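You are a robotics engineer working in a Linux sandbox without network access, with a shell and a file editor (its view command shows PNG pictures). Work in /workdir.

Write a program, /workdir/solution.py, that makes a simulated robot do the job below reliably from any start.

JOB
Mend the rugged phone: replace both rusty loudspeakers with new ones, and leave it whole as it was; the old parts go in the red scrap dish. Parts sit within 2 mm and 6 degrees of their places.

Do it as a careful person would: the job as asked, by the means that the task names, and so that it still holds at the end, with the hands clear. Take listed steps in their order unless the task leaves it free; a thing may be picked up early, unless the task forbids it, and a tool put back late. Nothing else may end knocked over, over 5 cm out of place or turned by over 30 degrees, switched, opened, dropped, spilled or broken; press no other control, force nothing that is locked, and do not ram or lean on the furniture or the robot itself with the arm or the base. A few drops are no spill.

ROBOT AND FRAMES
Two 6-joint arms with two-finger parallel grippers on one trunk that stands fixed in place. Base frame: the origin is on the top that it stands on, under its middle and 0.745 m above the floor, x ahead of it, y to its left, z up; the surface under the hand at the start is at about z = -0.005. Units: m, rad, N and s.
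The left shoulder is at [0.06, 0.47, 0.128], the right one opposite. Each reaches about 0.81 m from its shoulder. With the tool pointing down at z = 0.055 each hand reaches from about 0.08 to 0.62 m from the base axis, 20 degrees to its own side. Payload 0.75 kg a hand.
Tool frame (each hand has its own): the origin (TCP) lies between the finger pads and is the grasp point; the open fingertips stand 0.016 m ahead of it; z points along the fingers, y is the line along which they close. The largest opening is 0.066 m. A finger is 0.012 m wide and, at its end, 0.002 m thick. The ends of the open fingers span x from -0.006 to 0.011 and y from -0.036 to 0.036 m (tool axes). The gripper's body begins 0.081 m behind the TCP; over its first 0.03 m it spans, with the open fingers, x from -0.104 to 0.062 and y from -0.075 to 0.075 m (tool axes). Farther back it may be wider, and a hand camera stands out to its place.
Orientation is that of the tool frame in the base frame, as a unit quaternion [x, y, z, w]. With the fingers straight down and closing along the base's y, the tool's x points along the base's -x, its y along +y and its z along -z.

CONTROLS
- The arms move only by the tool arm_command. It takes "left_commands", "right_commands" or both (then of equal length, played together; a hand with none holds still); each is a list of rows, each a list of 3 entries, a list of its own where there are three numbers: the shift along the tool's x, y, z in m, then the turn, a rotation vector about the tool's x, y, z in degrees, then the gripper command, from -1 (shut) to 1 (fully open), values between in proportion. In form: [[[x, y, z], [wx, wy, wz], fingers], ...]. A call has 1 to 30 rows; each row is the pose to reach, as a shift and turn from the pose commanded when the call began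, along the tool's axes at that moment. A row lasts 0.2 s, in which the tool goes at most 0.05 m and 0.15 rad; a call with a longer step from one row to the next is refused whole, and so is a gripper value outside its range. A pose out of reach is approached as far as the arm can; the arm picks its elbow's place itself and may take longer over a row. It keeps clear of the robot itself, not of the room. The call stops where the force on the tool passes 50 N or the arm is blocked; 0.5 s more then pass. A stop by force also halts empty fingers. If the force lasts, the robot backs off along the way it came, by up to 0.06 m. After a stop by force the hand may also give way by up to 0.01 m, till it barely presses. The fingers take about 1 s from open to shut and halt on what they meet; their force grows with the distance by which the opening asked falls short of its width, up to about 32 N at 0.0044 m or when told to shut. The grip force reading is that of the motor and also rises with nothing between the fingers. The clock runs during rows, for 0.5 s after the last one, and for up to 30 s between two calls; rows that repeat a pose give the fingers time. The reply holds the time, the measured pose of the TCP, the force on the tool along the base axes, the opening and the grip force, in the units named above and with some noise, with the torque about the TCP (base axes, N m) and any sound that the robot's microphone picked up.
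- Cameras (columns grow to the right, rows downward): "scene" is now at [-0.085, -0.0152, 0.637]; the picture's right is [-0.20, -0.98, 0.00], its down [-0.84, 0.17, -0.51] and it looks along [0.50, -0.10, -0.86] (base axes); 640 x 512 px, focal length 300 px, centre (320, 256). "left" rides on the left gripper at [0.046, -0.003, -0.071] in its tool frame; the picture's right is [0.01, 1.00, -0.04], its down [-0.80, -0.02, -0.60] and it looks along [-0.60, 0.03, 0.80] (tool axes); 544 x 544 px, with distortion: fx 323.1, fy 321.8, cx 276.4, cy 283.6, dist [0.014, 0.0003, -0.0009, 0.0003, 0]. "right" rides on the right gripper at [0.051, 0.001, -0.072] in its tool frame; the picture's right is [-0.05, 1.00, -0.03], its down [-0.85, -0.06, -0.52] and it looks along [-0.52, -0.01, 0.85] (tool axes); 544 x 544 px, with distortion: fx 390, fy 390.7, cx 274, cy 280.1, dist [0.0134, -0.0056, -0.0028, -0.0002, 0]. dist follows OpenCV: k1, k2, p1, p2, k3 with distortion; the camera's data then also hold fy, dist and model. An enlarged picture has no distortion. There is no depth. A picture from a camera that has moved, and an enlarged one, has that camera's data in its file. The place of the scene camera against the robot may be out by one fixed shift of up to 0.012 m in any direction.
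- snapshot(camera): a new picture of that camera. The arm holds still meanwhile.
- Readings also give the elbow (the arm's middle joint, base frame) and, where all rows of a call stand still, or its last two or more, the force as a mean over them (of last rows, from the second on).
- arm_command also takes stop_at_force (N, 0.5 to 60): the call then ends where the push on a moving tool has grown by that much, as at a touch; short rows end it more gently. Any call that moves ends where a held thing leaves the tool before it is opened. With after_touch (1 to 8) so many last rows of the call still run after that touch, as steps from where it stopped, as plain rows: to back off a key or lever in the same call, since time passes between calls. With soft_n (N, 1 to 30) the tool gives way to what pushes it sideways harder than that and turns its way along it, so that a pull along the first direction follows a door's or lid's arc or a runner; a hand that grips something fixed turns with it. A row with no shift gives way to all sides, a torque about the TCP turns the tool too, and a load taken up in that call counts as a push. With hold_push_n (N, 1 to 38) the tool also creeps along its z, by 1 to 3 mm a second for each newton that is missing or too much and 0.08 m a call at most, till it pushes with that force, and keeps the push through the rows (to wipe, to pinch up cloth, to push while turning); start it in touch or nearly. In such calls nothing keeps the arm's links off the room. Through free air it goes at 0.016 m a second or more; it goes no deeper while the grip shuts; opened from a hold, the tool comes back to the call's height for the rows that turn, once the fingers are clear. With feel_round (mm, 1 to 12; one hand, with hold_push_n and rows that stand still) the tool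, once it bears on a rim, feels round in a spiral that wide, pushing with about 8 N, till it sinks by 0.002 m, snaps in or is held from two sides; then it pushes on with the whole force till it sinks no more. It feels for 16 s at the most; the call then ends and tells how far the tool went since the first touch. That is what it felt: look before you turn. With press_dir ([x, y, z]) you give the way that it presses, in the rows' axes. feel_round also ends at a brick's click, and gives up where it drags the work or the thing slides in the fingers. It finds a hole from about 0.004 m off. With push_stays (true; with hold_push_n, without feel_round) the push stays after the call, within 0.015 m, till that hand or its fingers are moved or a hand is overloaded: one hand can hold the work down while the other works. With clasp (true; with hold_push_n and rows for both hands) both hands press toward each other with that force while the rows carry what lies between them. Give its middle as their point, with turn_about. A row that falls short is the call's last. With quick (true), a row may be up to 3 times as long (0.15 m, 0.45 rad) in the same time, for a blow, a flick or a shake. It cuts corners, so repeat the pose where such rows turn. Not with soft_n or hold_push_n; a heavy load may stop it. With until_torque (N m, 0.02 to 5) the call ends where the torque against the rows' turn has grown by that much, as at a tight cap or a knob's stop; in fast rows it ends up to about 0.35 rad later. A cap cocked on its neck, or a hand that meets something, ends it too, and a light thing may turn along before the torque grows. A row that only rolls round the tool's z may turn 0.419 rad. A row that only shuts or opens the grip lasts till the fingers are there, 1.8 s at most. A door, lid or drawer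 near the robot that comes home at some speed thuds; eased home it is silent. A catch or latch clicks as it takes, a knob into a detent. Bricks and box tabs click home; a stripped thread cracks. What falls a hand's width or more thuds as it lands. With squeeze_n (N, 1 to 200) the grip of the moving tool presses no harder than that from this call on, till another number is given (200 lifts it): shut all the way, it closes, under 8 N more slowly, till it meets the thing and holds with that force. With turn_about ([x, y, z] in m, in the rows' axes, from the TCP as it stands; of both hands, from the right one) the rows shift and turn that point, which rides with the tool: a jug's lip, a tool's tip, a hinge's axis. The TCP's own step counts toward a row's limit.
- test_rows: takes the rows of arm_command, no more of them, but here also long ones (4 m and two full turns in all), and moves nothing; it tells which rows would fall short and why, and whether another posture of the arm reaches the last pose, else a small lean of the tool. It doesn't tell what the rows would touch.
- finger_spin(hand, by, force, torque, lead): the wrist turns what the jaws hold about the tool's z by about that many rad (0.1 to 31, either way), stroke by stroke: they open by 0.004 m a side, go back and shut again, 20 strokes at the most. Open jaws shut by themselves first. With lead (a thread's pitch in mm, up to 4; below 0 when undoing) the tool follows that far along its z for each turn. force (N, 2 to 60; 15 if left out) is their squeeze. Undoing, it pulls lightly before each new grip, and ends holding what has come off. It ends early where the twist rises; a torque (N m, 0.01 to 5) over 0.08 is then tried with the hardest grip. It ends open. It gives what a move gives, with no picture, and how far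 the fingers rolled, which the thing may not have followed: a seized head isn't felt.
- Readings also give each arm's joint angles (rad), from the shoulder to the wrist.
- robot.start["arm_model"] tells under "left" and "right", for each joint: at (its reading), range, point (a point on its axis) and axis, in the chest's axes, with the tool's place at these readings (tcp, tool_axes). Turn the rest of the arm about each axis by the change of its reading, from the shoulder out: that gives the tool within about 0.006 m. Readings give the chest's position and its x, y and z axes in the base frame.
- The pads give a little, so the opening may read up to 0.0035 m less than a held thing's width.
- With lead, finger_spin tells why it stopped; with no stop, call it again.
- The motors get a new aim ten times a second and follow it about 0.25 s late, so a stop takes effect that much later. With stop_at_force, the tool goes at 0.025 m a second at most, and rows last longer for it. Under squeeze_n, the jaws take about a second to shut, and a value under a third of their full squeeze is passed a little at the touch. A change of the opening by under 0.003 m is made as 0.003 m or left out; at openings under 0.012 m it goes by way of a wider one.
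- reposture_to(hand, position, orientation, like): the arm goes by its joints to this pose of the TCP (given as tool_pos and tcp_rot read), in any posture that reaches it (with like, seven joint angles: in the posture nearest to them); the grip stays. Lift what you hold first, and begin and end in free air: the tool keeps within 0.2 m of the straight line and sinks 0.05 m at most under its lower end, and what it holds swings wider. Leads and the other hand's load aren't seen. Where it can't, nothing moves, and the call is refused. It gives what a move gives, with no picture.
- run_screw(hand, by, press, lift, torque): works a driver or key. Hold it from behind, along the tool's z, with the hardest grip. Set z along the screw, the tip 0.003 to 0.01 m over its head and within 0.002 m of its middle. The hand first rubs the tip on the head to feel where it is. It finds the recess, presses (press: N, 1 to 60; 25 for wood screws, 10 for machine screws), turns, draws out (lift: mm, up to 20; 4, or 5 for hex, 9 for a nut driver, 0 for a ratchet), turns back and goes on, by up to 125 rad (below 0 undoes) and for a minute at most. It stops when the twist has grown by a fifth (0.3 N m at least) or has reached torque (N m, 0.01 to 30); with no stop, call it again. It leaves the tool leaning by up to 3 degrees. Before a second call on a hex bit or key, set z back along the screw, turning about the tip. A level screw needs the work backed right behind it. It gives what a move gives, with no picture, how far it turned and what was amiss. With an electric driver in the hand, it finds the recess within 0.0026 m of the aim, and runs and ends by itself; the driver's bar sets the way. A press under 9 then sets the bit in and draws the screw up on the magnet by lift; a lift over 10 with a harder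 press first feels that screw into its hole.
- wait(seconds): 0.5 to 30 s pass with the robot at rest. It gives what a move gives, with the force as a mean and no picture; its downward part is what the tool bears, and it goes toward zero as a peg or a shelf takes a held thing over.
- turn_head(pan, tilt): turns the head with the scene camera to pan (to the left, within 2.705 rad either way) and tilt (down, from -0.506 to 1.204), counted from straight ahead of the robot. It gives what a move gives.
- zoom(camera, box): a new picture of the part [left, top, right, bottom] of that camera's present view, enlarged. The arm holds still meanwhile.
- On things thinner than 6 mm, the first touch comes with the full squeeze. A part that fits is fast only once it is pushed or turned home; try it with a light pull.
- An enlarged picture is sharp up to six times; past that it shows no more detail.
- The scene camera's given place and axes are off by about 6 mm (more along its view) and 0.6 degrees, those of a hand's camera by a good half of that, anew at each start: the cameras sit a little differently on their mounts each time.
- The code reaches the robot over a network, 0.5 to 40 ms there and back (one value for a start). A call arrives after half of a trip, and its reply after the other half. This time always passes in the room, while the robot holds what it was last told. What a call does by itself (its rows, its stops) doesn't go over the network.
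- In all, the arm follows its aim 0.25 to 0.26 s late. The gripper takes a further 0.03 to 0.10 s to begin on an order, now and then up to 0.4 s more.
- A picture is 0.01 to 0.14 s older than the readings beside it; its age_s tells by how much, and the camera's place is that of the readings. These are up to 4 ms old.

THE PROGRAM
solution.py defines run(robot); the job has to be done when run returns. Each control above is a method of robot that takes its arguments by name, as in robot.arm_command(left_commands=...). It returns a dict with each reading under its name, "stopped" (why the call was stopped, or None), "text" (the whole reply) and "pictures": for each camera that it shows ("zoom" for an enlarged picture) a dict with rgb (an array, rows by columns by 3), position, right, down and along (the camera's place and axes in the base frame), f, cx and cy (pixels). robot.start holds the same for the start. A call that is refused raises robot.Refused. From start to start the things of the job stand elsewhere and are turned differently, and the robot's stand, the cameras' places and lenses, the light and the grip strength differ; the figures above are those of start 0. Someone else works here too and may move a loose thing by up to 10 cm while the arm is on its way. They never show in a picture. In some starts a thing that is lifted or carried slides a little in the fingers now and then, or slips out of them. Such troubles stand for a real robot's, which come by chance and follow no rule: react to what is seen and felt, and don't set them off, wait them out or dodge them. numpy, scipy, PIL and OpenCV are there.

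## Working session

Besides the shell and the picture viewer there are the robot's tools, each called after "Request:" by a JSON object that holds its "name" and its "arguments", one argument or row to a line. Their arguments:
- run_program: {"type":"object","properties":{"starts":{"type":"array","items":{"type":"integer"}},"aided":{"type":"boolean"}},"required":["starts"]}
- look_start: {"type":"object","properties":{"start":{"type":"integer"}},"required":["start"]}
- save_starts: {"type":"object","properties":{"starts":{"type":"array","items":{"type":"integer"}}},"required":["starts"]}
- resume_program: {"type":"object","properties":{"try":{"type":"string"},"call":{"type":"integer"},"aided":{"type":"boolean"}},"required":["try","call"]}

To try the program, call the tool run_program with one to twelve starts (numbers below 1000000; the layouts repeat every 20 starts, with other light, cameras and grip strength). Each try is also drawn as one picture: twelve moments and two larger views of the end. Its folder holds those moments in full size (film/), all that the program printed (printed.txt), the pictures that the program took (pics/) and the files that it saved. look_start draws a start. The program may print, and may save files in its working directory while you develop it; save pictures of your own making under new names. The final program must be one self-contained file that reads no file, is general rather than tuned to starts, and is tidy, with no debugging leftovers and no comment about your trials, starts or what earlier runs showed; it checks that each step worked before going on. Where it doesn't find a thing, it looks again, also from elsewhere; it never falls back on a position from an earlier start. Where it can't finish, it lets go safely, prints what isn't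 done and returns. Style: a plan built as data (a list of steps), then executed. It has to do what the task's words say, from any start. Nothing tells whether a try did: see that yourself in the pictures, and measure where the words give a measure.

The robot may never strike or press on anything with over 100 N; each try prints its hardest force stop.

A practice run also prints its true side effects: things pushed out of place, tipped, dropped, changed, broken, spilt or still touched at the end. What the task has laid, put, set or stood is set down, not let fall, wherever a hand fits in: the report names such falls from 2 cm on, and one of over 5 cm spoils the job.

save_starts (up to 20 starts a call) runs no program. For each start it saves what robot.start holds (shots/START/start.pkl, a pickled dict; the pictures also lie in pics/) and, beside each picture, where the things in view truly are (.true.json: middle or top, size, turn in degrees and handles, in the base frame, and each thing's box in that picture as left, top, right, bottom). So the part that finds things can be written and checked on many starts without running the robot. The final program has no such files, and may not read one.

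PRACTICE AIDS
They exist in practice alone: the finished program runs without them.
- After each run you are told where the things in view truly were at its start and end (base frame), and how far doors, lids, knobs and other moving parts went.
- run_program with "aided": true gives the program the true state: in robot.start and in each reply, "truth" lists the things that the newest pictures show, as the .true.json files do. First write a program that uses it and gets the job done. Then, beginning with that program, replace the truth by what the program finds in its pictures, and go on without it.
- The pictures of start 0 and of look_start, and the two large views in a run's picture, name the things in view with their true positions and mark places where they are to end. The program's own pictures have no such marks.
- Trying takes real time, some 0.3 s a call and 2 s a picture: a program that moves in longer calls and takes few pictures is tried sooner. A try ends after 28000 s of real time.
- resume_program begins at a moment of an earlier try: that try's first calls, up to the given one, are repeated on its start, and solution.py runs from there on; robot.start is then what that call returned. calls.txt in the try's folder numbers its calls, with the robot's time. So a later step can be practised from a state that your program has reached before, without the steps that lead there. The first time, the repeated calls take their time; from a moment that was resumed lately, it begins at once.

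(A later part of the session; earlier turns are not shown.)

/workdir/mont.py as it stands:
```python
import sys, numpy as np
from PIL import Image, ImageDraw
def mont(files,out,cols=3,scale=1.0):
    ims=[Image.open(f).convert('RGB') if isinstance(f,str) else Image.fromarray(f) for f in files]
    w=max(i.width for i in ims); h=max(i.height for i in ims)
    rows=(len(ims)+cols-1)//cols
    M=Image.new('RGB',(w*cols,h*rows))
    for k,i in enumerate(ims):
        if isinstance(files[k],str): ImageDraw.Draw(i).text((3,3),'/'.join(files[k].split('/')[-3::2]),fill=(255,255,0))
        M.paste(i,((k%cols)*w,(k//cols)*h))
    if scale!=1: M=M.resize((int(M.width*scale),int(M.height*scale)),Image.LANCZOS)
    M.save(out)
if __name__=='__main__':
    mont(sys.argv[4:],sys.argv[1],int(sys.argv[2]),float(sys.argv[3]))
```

View /workdir/tmp/m1.png

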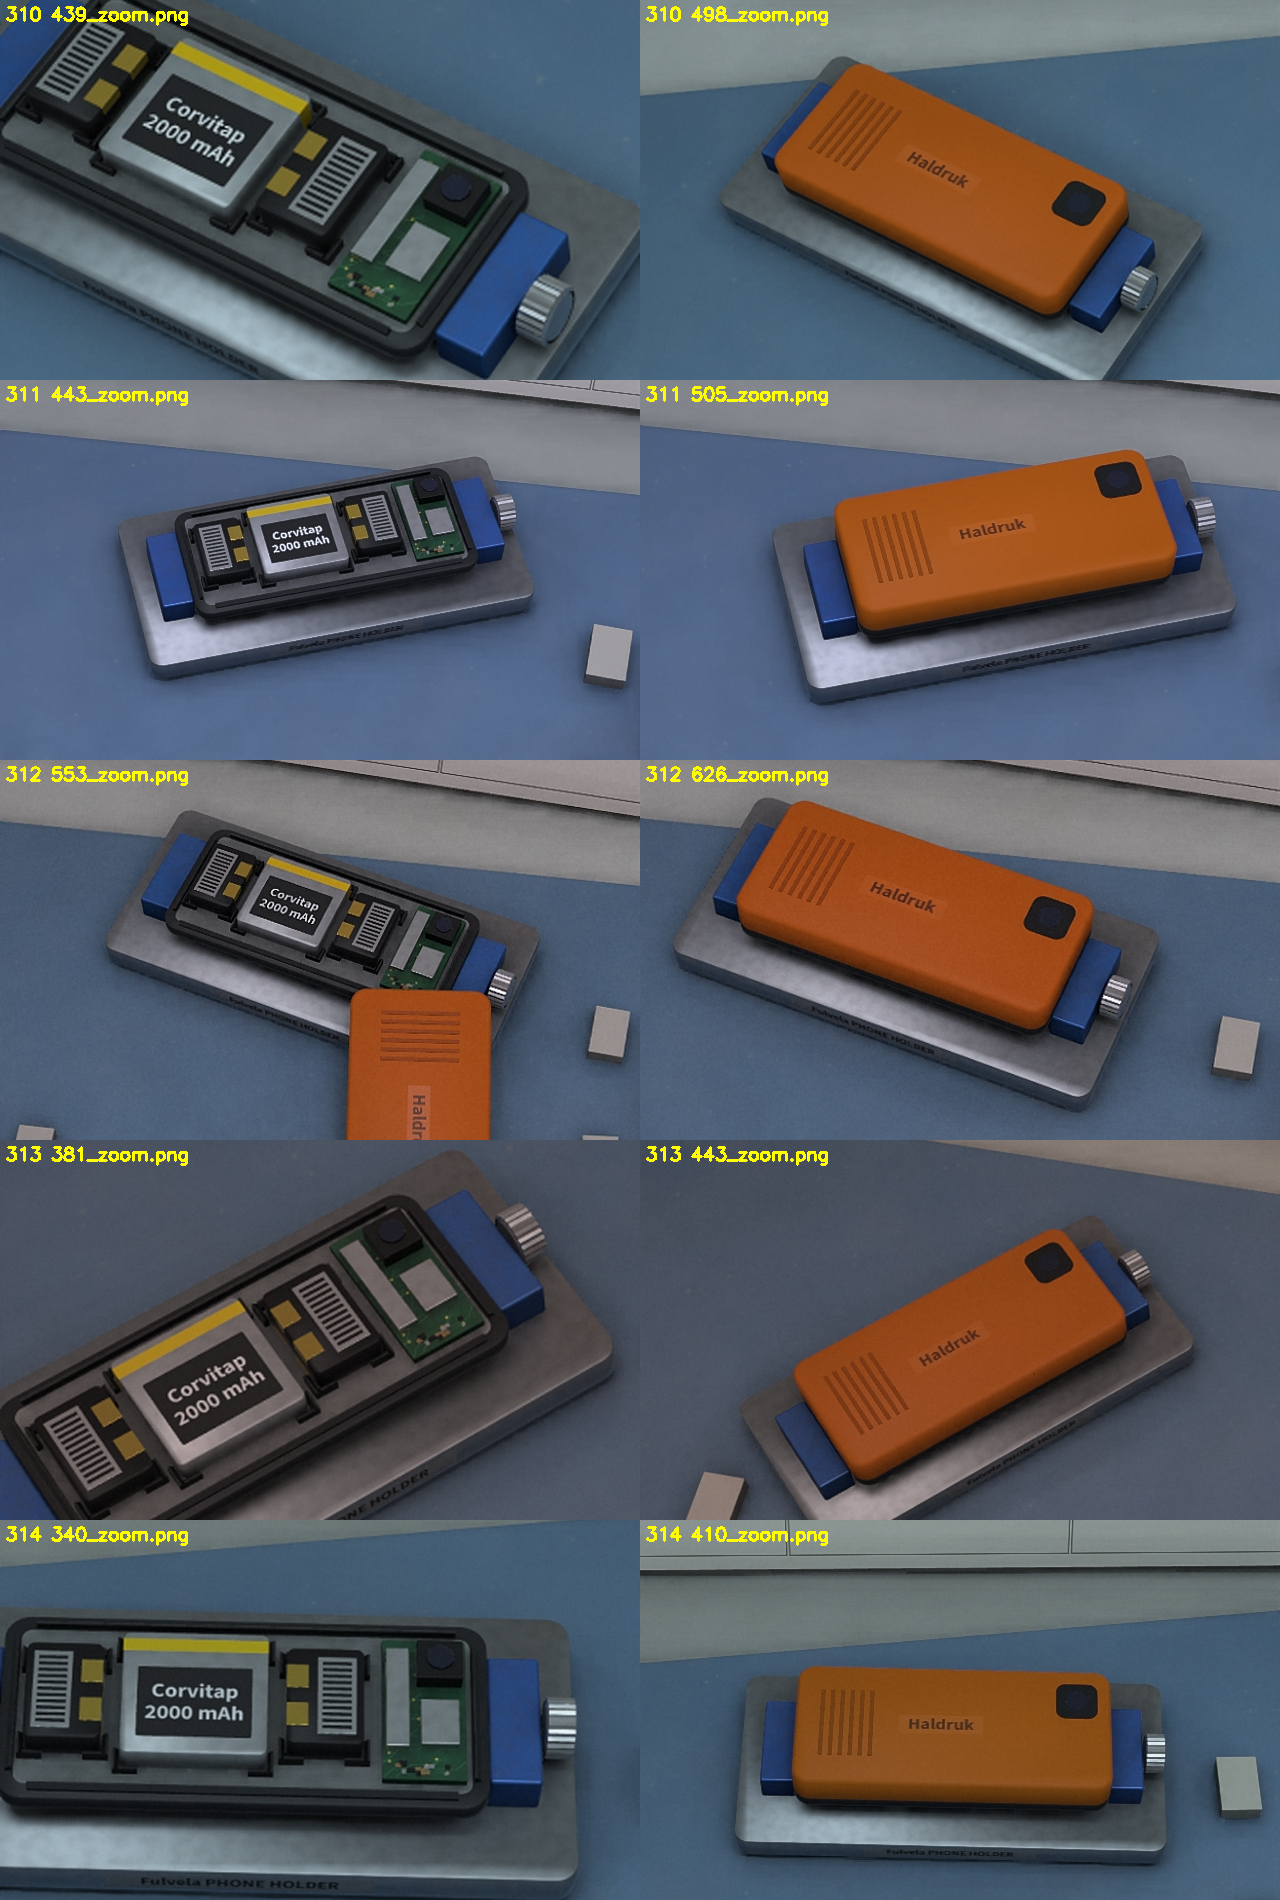

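View /workdir/tmp/m2.png

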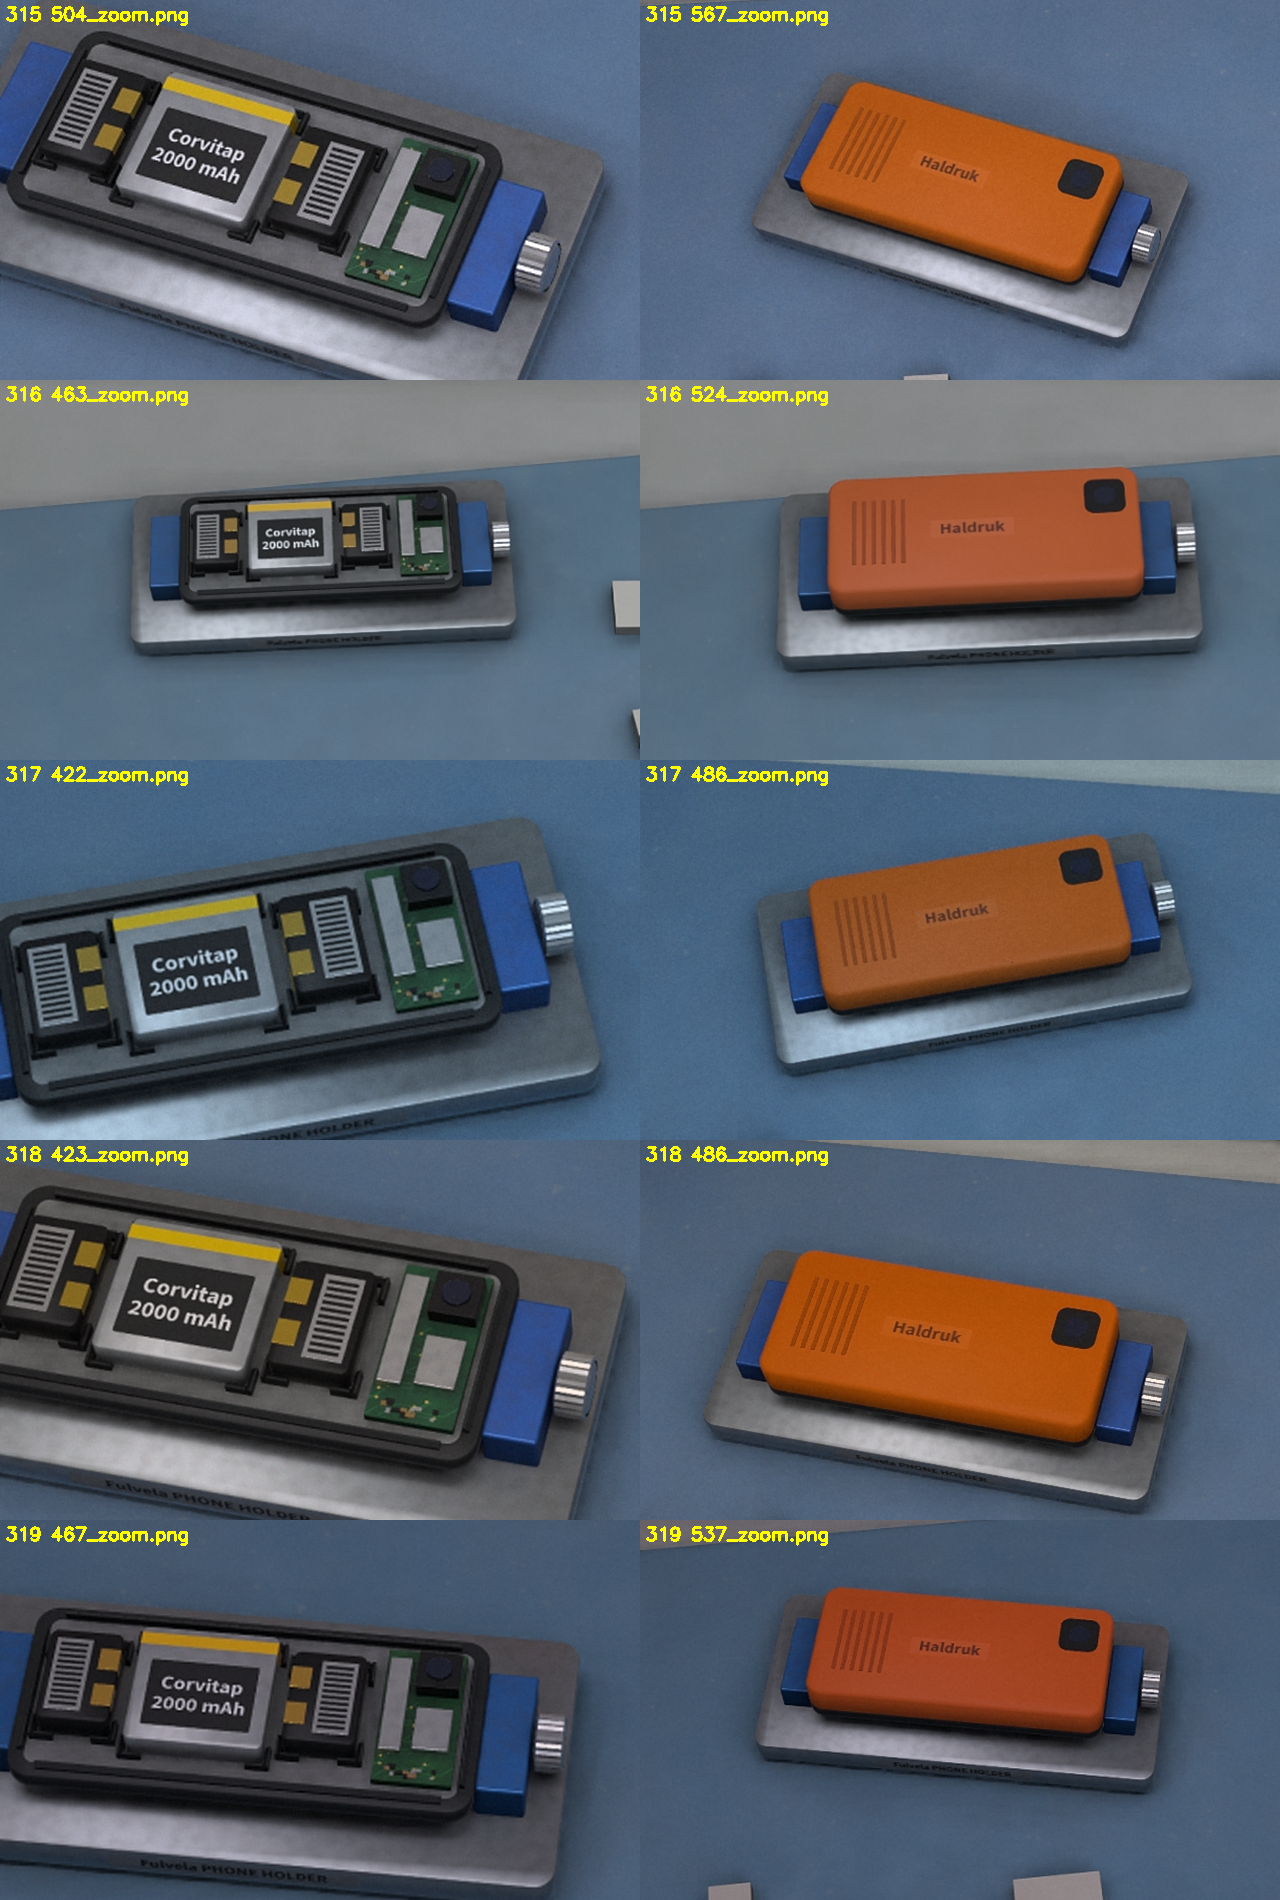

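Request:
{"name": "run_program", "arguments": {
  "starts": [320,321,322,323,324,325,326,327,328,329]
}}

```text
start 320: the program ran to its end; ended at 407 s after 418 calls; force stops 0; side effects: none; picture: runs/055_start320/film.png
truly, at the start (base frame, m): clamped rugged phone middle [0.229, 0.09, 0.017], turned -114.0 degrees; new loudspeaker middle [0.225, -0.119, 0.011], turned -96.0 degrees; new loudspeaker middle [0.142, -0.109, 0.011], turned -79.0 degrees; phone back cover middle [0.229, 0.09, 0.032], turned -114.0 degrees; red scrap dish top [0.138, -0.189, 0.004], turned -99.0 degrees; rugged phone leaflet middle [0.449, 0.006, 0.125], turned -88.0 degrees; phone job board middle [0.198, 0.017, 0.001], turned -91.0 degrees; red scrap dish middle [0.138, -0.189, 0.008], turned -99.0 degrees
truly, at the end (base frame, m): clamped rugged phone middle [0.229, 0.09, 0.017], turned -114.0 degrees; phone back cover middle [0.229, 0.09, 0.032], turned -114.0 degrees; rusty loudspeaker middle [0.136, -0.202, 0.008], turned -99.0 degrees; rusty loudspeaker middle [0.149, -0.167, 0.008], turned 81.0 degrees; red scrap dish top [0.138, -0.189, 0.004], turned -99.0 degrees; red scrap dish middle [0.138, -0.189, 0.008], turned -99.0 degrees
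truly, parts that move: teal mailer left inner wall turns from 90 (shut) to 0 (open) degrees: 0 at the start, 0 to 0 on the way, 0 at the end; teal mailer left lid wing turns from 90 (shut) to 0 (open) degrees: 0 at the start, 0 to 0 on the way, 0 at the end; teal mailer left back ear turns from 90 (shut) to 0 (open) degrees: 0 at the start, 0 to 0 on the way, 0 at the end; teal mailer left wall top turns from 90 (shut) to 0 (open) degrees: 0 at the start, 0 to 0 on the way, 0 at the end; teal mailer left outer wall turns from 90 (shut) to 0 (open) degrees: -0 at the start, -0 to -0 on the way, -0 at the end
The phone is mended.

start 321: the program ran to its end; ended at 441 s after 468 calls; force stops 0; side effects: none; picture: runs/055_start321/film.png
truly, at the start (base frame, m): clamped rugged phone middle [0.352, 0.022, 0.02], turned -104.0 degrees; new loudspeaker middle [0.355, -0.095, 0.016], turned 85.0 degrees; new loudspeaker middle [0.278, -0.096, 0.016], turned 94.0 degrees; phone back cover middle [0.352, 0.022, 0.035], turned -104.0 degrees; red scrap dish top [0.288, -0.189, 0.008], turned -52.0 degrees; red scrap dish middle [0.288, -0.189, 0.012], turned -52.0 degrees; phone job board middle [0.322, 0.05, 0.005], turned -90.0 degrees; rugged phone leaflet middle [0.579, 0.036, 0.124], turned -87.0 degrees
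truly, at the end (base frame, m): clamped rugged phone middle [0.352, 0.022, 0.02], turned -104.0 degrees; phone back cover middle [0.352, 0.022, 0.035], turned -104.0 degrees; rusty loudspeaker middle [0.273, -0.196, 0.012], turned -141.0 degrees; rusty loudspeaker middle [0.302, -0.177, 0.012], turned 39.0 degrees; red scrap dish top [0.288, -0.189, 0.008], turned -52.0 degrees; wrapped phone middle [0.367, -0.651, 0.006], turned -22.0 degrees; lead box middle [0.114, -0.659, 0.008], turned 37.0 degrees; red scrap dish middle [0.288, -0.189, 0.012], turned -52.0 degrees; teal mailer left inner wall middle [0.154, -0.734, -0.001], turned to 0.0 degrees (shut 90.0, open 0.0); teal mailer left wall top middle [0.155, -0.765, -0.001], turned to 0.0 degrees (shut 90.0, open 0.0); teal mailer left back ear middle [0.238, -0.803, -0.001], turned to 0.0 degrees (shut 90.0, open 0.0); teal mailer left outer wall middle [0.155, -0.796, -0.001], turned to -0.0 degrees (shut 90.0, open 0.0); teal mailer left lid wing middle [0.325, -0.811, -0.001], turned to 0.0 degrees (shut 90.0, open 0.0); teal mailer left front ear middle [0.071, -0.804, -0.001], turned to -0.0 degrees (shut 90.0, open 0.0); phone job board middle [0.322, 0.05, 0.005], turned -90.0 degrees
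truly, parts that move: teal mailer left inner wall turns from 90 (shut) to 0 (open) degrees: 0 at the start, 0 to 0 on the way, 0 at the end; teal mailer left back ear turns from 90 (shut) to 0 (open) degrees: 0 at the start, 0 to 0 on the way, 0 at the end; teal mailer left outer wall turns from 90 (shut) to 0 (open) degrees: -0 at the start, -0 to -0 on the way, -0 at the end; teal mailer left lid wing turns from 90 (shut) to 0 (open) degrees: 0 at the start, 0 to 0 on the way, 0 at the end; teal mailer left front ear turns from 90 (shut) to 0 (open) degrees: -0 at the start, -0 to -0 on the way, -0 at the end; teal mailer left wall top turns from 90 (shut) to 0 (open) degrees: 0 at the start, 0 to 0 on the way, 0 at the end
The phone is mended.

start 322: the program ran to its end; ended at 493 s after 490 calls; force stops 0; side effects: none; picture: runs/055_start322/film.png
truly, at the start (base frame, m): clamped rugged phone middle [0.25, 0.103, 0.022], turned -88.0 degrees; new loudspeaker middle [0.319, -0.108, 0.017], turned -86.0 degrees; new loudspeaker middle [0.25, -0.119, 0.017], turned -77.0 degrees; phone back cover middle [0.25, 0.103, 0.038], turned -88.0 degrees; red scrap dish top [0.303, -0.205, 0.009], turned 104.0 degrees; red scrap dish middle [0.303, -0.205, 0.013], turned 104.0 degrees; rugged phone leaflet middle [0.521, 0.105, 0.122], turned -81.0 degrees; phone job board middle [0.269, 0.018, 0.006], turned -81.0 degrees
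truly, at the end (base frame, m): clamped rugged phone middle [0.25, 0.103, 0.022], turned -88.0 degrees; phone back cover middle [0.25, 0.103, 0.038], turned -88.0 degrees; rusty loudspeaker middle [0.288, -0.205, 0.014], turned -166.0 degrees; rusty loudspeaker middle [0.323, -0.201, 0.014], turned 14.0 degrees; red scrap dish top [0.303, -0.205, 0.009], turned 104.0 degrees; wrapped phone middle [0.346, -0.717, 0.008], turned 4.0 degrees; red scrap dish middle [0.303, -0.205, 0.013], turned 104.0 degrees; rugged phone leaflet middle [0.521, 0.105, 0.122], turned -81.0 degrees
truly, parts that move: teal mailer left lid wing turns from 90 (shut) to 0 (open) degrees: 0 at the start, 0 to 0 on the way, 0 at the end; teal mailer left inner wall turns from 90 (shut) to 0 (open) degrees: 0 at the start, 0 to 0 on the way, 0 at the end; teal mailer left back ear turns from 90 (shut) to 0 (open) degrees: 0 at the start, 0 to 0 on the way, 0 at the end; teal mailer left outer wall turns from 90 (shut) to 0 (open) degrees: -0 at the start, -0 to -0 on the way, -0 at the end; teal mailer left front ear turns from 90 (shut) to 0 (open) degrees: -0 at the start, -0 to -0 on the way, -0 at the end
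The phone is mended.

start 323: the program ran to its end; ended at 508 s after 537 calls; force stops 0; side effects: none; picture: runs/055_start323/film.png
truly, at the start (base frame, m): clamped rugged phone middle [0.259, 0.112, 0.018], turned -71.0 degrees; new loudspeaker middle [0.288, -0.026, 0.013], turned -81.0 degrees; new loudspeaker middle [0.221, -0.043, 0.013], turned -72.0 degrees; phone back cover middle [0.259, 0.112, 0.032], turned -71.0 degrees; red scrap dish top [0.269, -0.135, 0.007], turned -124.0 degrees; rugged phone leaflet middle [0.492, 0.094, 0.121], turned -82.0 degrees; red scrap dish middle [0.269, -0.135, 0.011], turned -124.0 degrees; phone job board middle [0.228, 0.093, 0.003], turned -76.0 degrees
truly, at the end (base frame, m): clamped rugged phone middle [0.259, 0.112, 0.018], turned -71.0 degrees; phone back cover middle [0.259, 0.112, 0.032], turned -71.0 degrees; rusty loudspeaker middle [0.262, -0.148, 0.011], turned -125.0 degrees; rusty loudspeaker middle [0.281, -0.119, 0.011], turned 56.0 degrees; red scrap dish top [0.269, -0.135, 0.007], turned -124.0 degrees; lead box middle [0.211, -0.607, 0.041], turned -76.0 degrees; wrapped phone middle [0.32, -0.647, 0.006], turned 55.0 degrees; teal mailer left inner wall middle [0.179, -0.696, -0.002], turned to 0.0 degrees (shut 90.0, open 0.0); teal mailer left lid wing middle [0.358, -0.749, -0.002], turned to 0.0 degrees (shut 90.0, open 0.0); red scrap dish middle [0.269, -0.135, 0.011], turned -124.0 degrees; phone job board middle [0.228, 0.093, 0.003], turned -76.0 degrees; rugged phone leaflet middle [0.492, 0.094, 0.121], turned -82.0 degrees
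truly, parts that move: teal mailer left inner wall turns from 90 (shut) to 0 (open) degrees: 0 at the start, 0 to 0 on the way, 0 at the end; teal mailer left back ear turns from 90 (shut) to 0 (open) degrees: 0 at the start, 0 to 0 on the way, 0 at the end; teal mailer left outer wall turns from 90 (shut) to 0 (open) degrees: -0 at the start, -0 to -0 on the way, -0 at the end; teal mailer left lid wing turns from 90 (shut) to 0 (open) degrees: 0 at the start, 0 to 0 on the way, 0 at the end; teal mailer lid turns from 90 (shut) to 0 (open) degrees: -0 at the start, -0 to -0 on the way, -0 at the end; teal mailer tuck flap turns from 90 (shut) to 0 (open) degrees: -0 at the start, -0 to -0 on the way, -0 at the end; teal mailer left front ear turns from 90 (shut) to 0 (open) degrees: -0 at the start, -0 to -0 on the way, -0 at the end; teal mailer back wall turns from 90 (shut) to 0 (open) degrees: -0 at the start, -0 to -0 on the way, -0 at the end
The phone is mended.

start 324: the program ran to its end; ended at 406 s after 388 calls; force stops 0; side effects: none; picture: runs/055_start324/film.png
truly, at the start (base frame, m): clamped rugged phone middle [0.305, 0.106, 0.023], turned -105.0 degrees; new loudspeaker middle [0.282, -0.094, 0.018], turned -102.0 degrees; new loudspeaker middle [0.204, -0.079, 0.018], turned 94.0 degrees; phone back cover middle [0.305, 0.106, 0.039], turned -105.0 degrees; red scrap dish top [0.282, -0.206, 0.01], turned 88.0 degrees; red scrap dish middle [0.282, -0.206, 0.014], turned 88.0 degrees; rugged phone leaflet middle [0.519, 0.045, 0.125], turned -98.0 degrees; phone job board middle [0.268, 0.052, 0.006], turned -97.0 degrees
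truly, at the end (base frame, m): clamped rugged phone middle [0.305, 0.106, 0.023], turned -105.0 degrees; phone back cover middle [0.305, 0.106, 0.039], turned -105.0 degrees; rusty loudspeaker middle [0.282, -0.223, 0.014], turned -93.0 degrees; rusty loudspeaker middle [0.283, -0.186, 0.014], turned 88.0 degrees; red scrap dish top [0.282, -0.206, 0.01], turned 88.0 degrees; lead box middle [0.084, -0.623, 0.009], turned 51.0 degrees; wrapped phone middle [0.174, -0.693, 0.007], turned -10.0 degrees; red scrap dish middle [0.282, -0.206, 0.014], turned 88.0 degrees; teal mailer left inner wall middle [0.002, -0.703, 0.0], turned to 0.0 degrees (shut 90.0, open 0.0); phone job board middle [0.268, 0.052, 0.006], turned -97.0 degrees
truly, parts that move: teal mailer left inner wall turns from 90 (shut) to 0 (open) degrees: 0 at the start, 0 to 0 on the way, 0 at the end; teal mailer left back ear turns from 90 (shut) to 0 (open) degrees: 0 at the start, 0 to 0 on the way, 0 at the end; teal mailer left outer wall turns from 90 (shut) to 0 (open) degrees: -0 at the start, -0 to -0 on the way, -0 at the end; teal mailer left lid wing turns from 90 (shut) to 0 (open) degrees: 0 at the start, 0 to 0 on the way, 0 at the end
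The phone is mended.

start 325: the program ran to its end; ended at 527 s after 525 calls; force stops 0; side effects: none; picture: runs/055_start325/film.png
truly, at the start (base frame, m): clamped rugged phone middle [0.344, 0.058, 0.018], turned -109.0 degrees; new loudspeaker middle [0.275, -0.153, 0.012], turned -111.0 degrees; new loudspeaker middle [0.207, -0.133, 0.012], turned -102.0 degrees; phone back cover middle [0.344, 0.058, 0.033], turned -109.0 degrees; red scrap dish top [0.181, -0.2, 0.005], turned -100.0 degrees; rugged phone leaflet middle [0.479, -0.221, 0.122], turned -105.0 degrees; phone job board middle [0.284, -0.015, 0.002], turned -106.0 degrees; red scrap dish middle [0.181, -0.2, 0.01], turned -100.0 degrees
truly, at the end (base frame, m): clamped rugged phone middle [0.343, 0.058, 0.018], turned -109.0 degrees; phone back cover middle [0.343, 0.058, 0.033], turned -109.0 degrees; rusty loudspeaker middle [0.179, -0.217, 0.01], turned -100.0 degrees; rusty loudspeaker middle [0.183, -0.182, 0.01], turned 80.0 degrees; red scrap dish top [0.181, -0.2, 0.005], turned -100.0 degrees; red scrap dish middle [0.181, -0.2, 0.01], turned -100.0 degrees; rugged phone leaflet middle [0.479, -0.221, 0.122], turned -105.0 degrees; wrapped phone middle [0.069, -0.793, 0.004], turned -17.0 degrees; lead box middle [-0.071, -0.699, 0.006], turned -13.0 degrees
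Setback: stopped in row 10 (left hand): the held thing left the tool; the commanded pose is now the measured one.
The phone is mended.

start 326: the program ran to its end; ended at 542 s after 549 calls; force stops 0; side effects: none; picture: runs/055_start326/film.png
truly, at the start (base frame, m): clamped rugged phone middle [0.266, 0.159, 0.019], turned -86.0 degrees; new loudspeaker middle [0.291, -0.11, 0.014], turned -86.0 degrees; new loudspeaker middle [0.215, -0.127, 0.014], turned 172.0 degrees; phone back cover middle [0.266, 0.159, 0.034], turned -86.0 degrees; red scrap dish top [0.289, -0.197, 0.007], turned 104.0 degrees; phone job board middle [0.239, 0.019, 0.004], turned -81.0 degrees; red scrap dish middle [0.289, -0.197, 0.011], turned 104.0 degrees; rugged phone leaflet middle [0.514, 0.113, 0.127], turned -82.0 degrees
truly, at the end (base frame, m): clamped rugged phone middle [0.266, 0.158, 0.019], turned -87.0 degrees; phone back cover middle [0.266, 0.158, 0.034], turned -87.0 degrees; rusty loudspeaker middle [0.275, -0.198, 0.011], turned -166.0 degrees; rusty loudspeaker middle [0.308, -0.19, 0.011], turned 14.0 degrees; red scrap dish top [0.289, -0.197, 0.007], turned 104.0 degrees; lead box middle [0.196, -0.688, 0.007], turned 10.0 degrees; wrapped phone middle [0.362, -0.721, 0.006], turned 6.0 degrees; red scrap dish middle [0.289, -0.197, 0.011], turned 104.0 degrees; rugged phone leaflet middle [0.514, 0.113, 0.127], turned -82.0 degrees
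truly, parts that move: teal mailer left inner wall turns from 90 (shut) to 0 (open) degrees: 0 at the start, 0 to 0 on the way, 0 at the end; teal mailer left wall top turns from 90 (shut) to 0 (open) degrees: 0 at the start, 0 to 0 on the way, 0 at the end; teal mailer left back ear turns from 90 (shut) to 0 (open) degrees: 0 at the start, 0 to 0 on the way, 0 at the end; teal mailer left outer wall turns from 90 (shut) to 0 (open) degrees: -0 at the start, -0 to -0 on the way, -0 at the end; teal mailer left lid wing turns from 90 (shut) to 0 (open) degrees: 0 at the start, 0 to 0 on the way, 0 at the end; teal mailer left front ear turns from 90 (shut) to 0 (open) degrees: -0 at the start, -0 to -0 on the way, -0 at the end
The phone is mended.

start 327: the program ran to its end; ended at 485 s after 475 calls; force stops 0; side effects: none; picture: runs/055_start327/film.png
truly, at the start (base frame, m): clamped rugged phone middle [0.357, 0.058, 0.019], turned -98.0 degrees; new loudspeaker middle [0.342, -0.122, 0.015], turned 92.0 degrees; new loudspeaker middle [0.267, -0.126, 0.015], turned 97.0 degrees; phone back cover middle [0.357, 0.058, 0.034], turned -98.0 degrees; red scrap dish top [0.32, -0.227, 0.008], turned 178.0 degrees; red scrap dish middle [0.32, -0.227, 0.012], turned 178.0 degrees; phone job board middle [0.303, 0.017, 0.004], turned -87.0 degrees; rugged phone leaflet middle [0.563, 0.072, 0.125], turned -84.0 degrees
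truly, at the end (base frame, m): clamped rugged phone middle [0.357, 0.058, 0.019], turned -98.0 degrees; phone back cover middle [0.357, 0.058, 0.034], turned -98.0 degrees; rusty loudspeaker middle [0.305, -0.225, 0.011], turned 177.0 degrees; rusty loudspeaker middle [0.341, -0.225, 0.011], turned -3.0 degrees; red scrap dish top [0.321, -0.227, 0.008], turned 178.0 degrees; lead box middle [0.155, -0.671, 0.007], turned 6.0 degrees; red scrap dish middle [0.321, -0.227, 0.012], turned 178.0 degrees; wrapped phone middle [0.343, -0.748, 0.005], turned 16.0 degrees; teal mailer left inner wall middle [0.195, -0.758, -0.002], turned to 0.0 degrees (shut 90.0, open 0.0); teal mailer left wall top middle [0.198, -0.789, -0.002], turned to 0.0 degrees (shut 90.0, open 0.0); teal mailer left back ear middle [0.284, -0.82, -0.002], turned to 0.0 degrees (shut 90.0, open 0.0); teal mailer left outer wall middle [0.2, -0.82, -0.002], turned to -0.0 degrees (shut 90.0, open 0.0); teal mailer left lid wing middle [0.371, -0.822, -0.002], turned to 0.0 degrees (shut 90.0, open 0.0); teal mailer left front ear middle [0.117, -0.833, -0.002], turned to -0.0 degrees (shut 90.0, open 0.0)
truly, parts that move: teal mailer left inner wall turns from 90 (shut) to 0 (open) degrees: 0 at the start, 0 to 0 on the way, 0 at the end; teal mailer left back ear turns from 90 (shut) to 0 (open) degrees: 0 at the start, 0 to 0 on the way, 0 at the end; teal mailer left outer wall turns from 90 (shut) to 0 (open) degrees: -0 at the start, -0 to -0 on the way, -0 at the end; teal mailer left lid wing turns from 90 (shut) to 0 (open) degrees: 0 at the start, 0 to 0 on the way, 0 at the end; teal mailer left front ear turns from 90 (shut) to 0 (open) degrees: -0 at the start, -0 to -0 on the way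, -0 at the end; teal mailer left wall top turns from 90 (shut) to 0 (open) degrees: 0 at the start, 0 to 0 on the way, 0 at the end
The phone is mended.

start 328: the program ran to its end; ended at 526 s after 530 calls; force stops 0; side effects: none; picture: runs/055_start328/film.png
truly, at the start (base frame, m): clamped rugged phone middle [0.273, 0.105, 0.021], turned -99.0 degrees; new loudspeaker middle [0.207, -0.123, 0.016], turned -109.0 degrees; new loudspeaker middle [0.138, -0.105, 0.016], turned -100.0 degrees; phone back cover middle [0.273, 0.105, 0.036], turned -99.0 degrees; red scrap dish top [0.176, -0.195, 0.009], turned -119.0 degrees; rugged phone leaflet middle [0.455, -0.052, 0.125], turned -99.0 degrees; phone job board middle [0.21, 0.014, 0.006], turned -104.0 degrees; red scrap dish middle [0.176, -0.195, 0.013], turned -119.0 degrees
truly, at the end (base frame, m): clamped rugged phone middle [0.274, 0.104, 0.021], turned -99.0 degrees; phone back cover middle [0.274, 0.104, 0.036], turned -99.0 degrees; rusty loudspeaker middle [0.167, -0.21, 0.013], turned -119.0 degrees; rusty loudspeaker middle [0.183, -0.181, 0.013], turned -119.0 degrees; red scrap dish top [0.177, -0.195, 0.009], turned -119.0 degrees; red scrap dish middle [0.177, -0.195, 0.013], turned -119.0 degrees; wrapped phone middle [0.067, -0.722, 0.007], turned -13.0 degrees; lead box middle [-0.044, -0.659, 0.022], turned -56.0 degrees
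truly, parts that move: teal mailer left lid wing turns from 90 (shut) to 0 (open) degrees: 0 at the start, 0 to 0 on the way, 0 at the end
Setback: the fingers missed the rusty loudspeaker.
Setback: the cover is not where it was.
The phone is mended.

start 329: the program ran to its end; ended at 427 s after 432 calls; force stops 0; side effects: none; picture: runs/055_start329/film.png
truly, at the start (base frame, m): clamped rugged phone middle [0.257, 0.134, 0.014], turned -89.0 degrees; new loudspeaker middle [0.271, -0.061, 0.009], turned -87.0 degrees; new loudspeaker middle [0.205, -0.071, 0.009], turned -78.0 degrees; phone back cover middle [0.257, 0.134, 0.03], turned -89.0 degrees; red scrap dish top [0.31, -0.14, 0.002], turned -70.0 degrees; red scrap dish middle [0.31, -0.14, 0.006], turned -70.0 degrees; phone job board middle [0.225, 0.06, -0.001], turned -82.0 degrees; rugged phone leaflet middle [0.496, 0.068, 0.124], turned -89.0 degrees
truly, at the end (base frame, m): clamped rugged phone middle [0.257, 0.134, 0.014], turned -89.0 degrees; phone back cover middle [0.257, 0.134, 0.03], turned -89.0 degrees; rusty loudspeaker middle [0.296, -0.143, 0.006], turned -160.0 degrees; rusty loudspeaker middle [0.332, -0.13, 0.006], turned 20.0 degrees; red scrap dish top [0.31, -0.14, 0.002], turned -70.0 degrees; lead box middle [0.149, -0.634, 0.002], turned -34.0 degrees; wrapped phone middle [0.265, -0.681, 0.001], turned 0.0 degrees; red scrap dish middle [0.31, -0.14, 0.006], turned -70.0 degrees; phone job board middle [0.225, 0.06, -0.001], turned -82.0 degrees
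truly, parts that move: teal mailer left inner wall turns from 90 (shut) to 0 (open) degrees: 0 at the start, 0 to 0 on the way, 0 at the end; teal mailer left wall top turns from 90 (shut) to 0 (open) degrees: 0 at the start, 0 to 0 on the way, 0 at the end; teal mailer left back ear turns from 90 (shut) to 0 (open) degrees: 0 at the start, 0 to 0 on the way, 0 at the end; teal mailer left lid wing turns from 90 (shut) to 0 (open) degrees: 0 at the start, 0 to 0 on the way, 0 at the end; teal mailer left outer wall turns from 90 (shut) to 0 (open) degrees: -0 at the start, -0 to -0 on the way, -0 at the end; teal mailer lid turns from 90 (shut) to 0 (open) degrees: -0 at the start, -0 to -0 on the way, -0 at the end
The phone is mended.
```

```bash
cd /workdir && sed -i 's/^P=.*/P={320:(0.229,0.09,0.029),321:(0.352,0.022,0.032),322:(0.25,0.103,0.035),323:(0.259,0.112,0.029),324:(0.305,0.106,0.036),325:(0.343,0.058,0.03),326:(0.266,0.158,0.031),327:(0.357,0.058,0.031),328:(0.274,0.104,0.033),329:(0.257,0.134,0.027)}/' tmp/mont.py && python3 tmp/mont.py 055 && cmp solution.py runs/055_start329/solution.py && cmp solution.py runs/054_start310/solution.py && echo same file && grep -n -i -E 'truth|open\(|imwrite|pickle|debug|TODO' solution.py; grep -n "print(" solution.py
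```

```text
same file
1507:        print(f"Setback: {setback}.")
1532:            print("Not done: " + "; ".join(entry[0] for entry in plan[number:]) + ".")
1534:    print("The phone is mended.")
```

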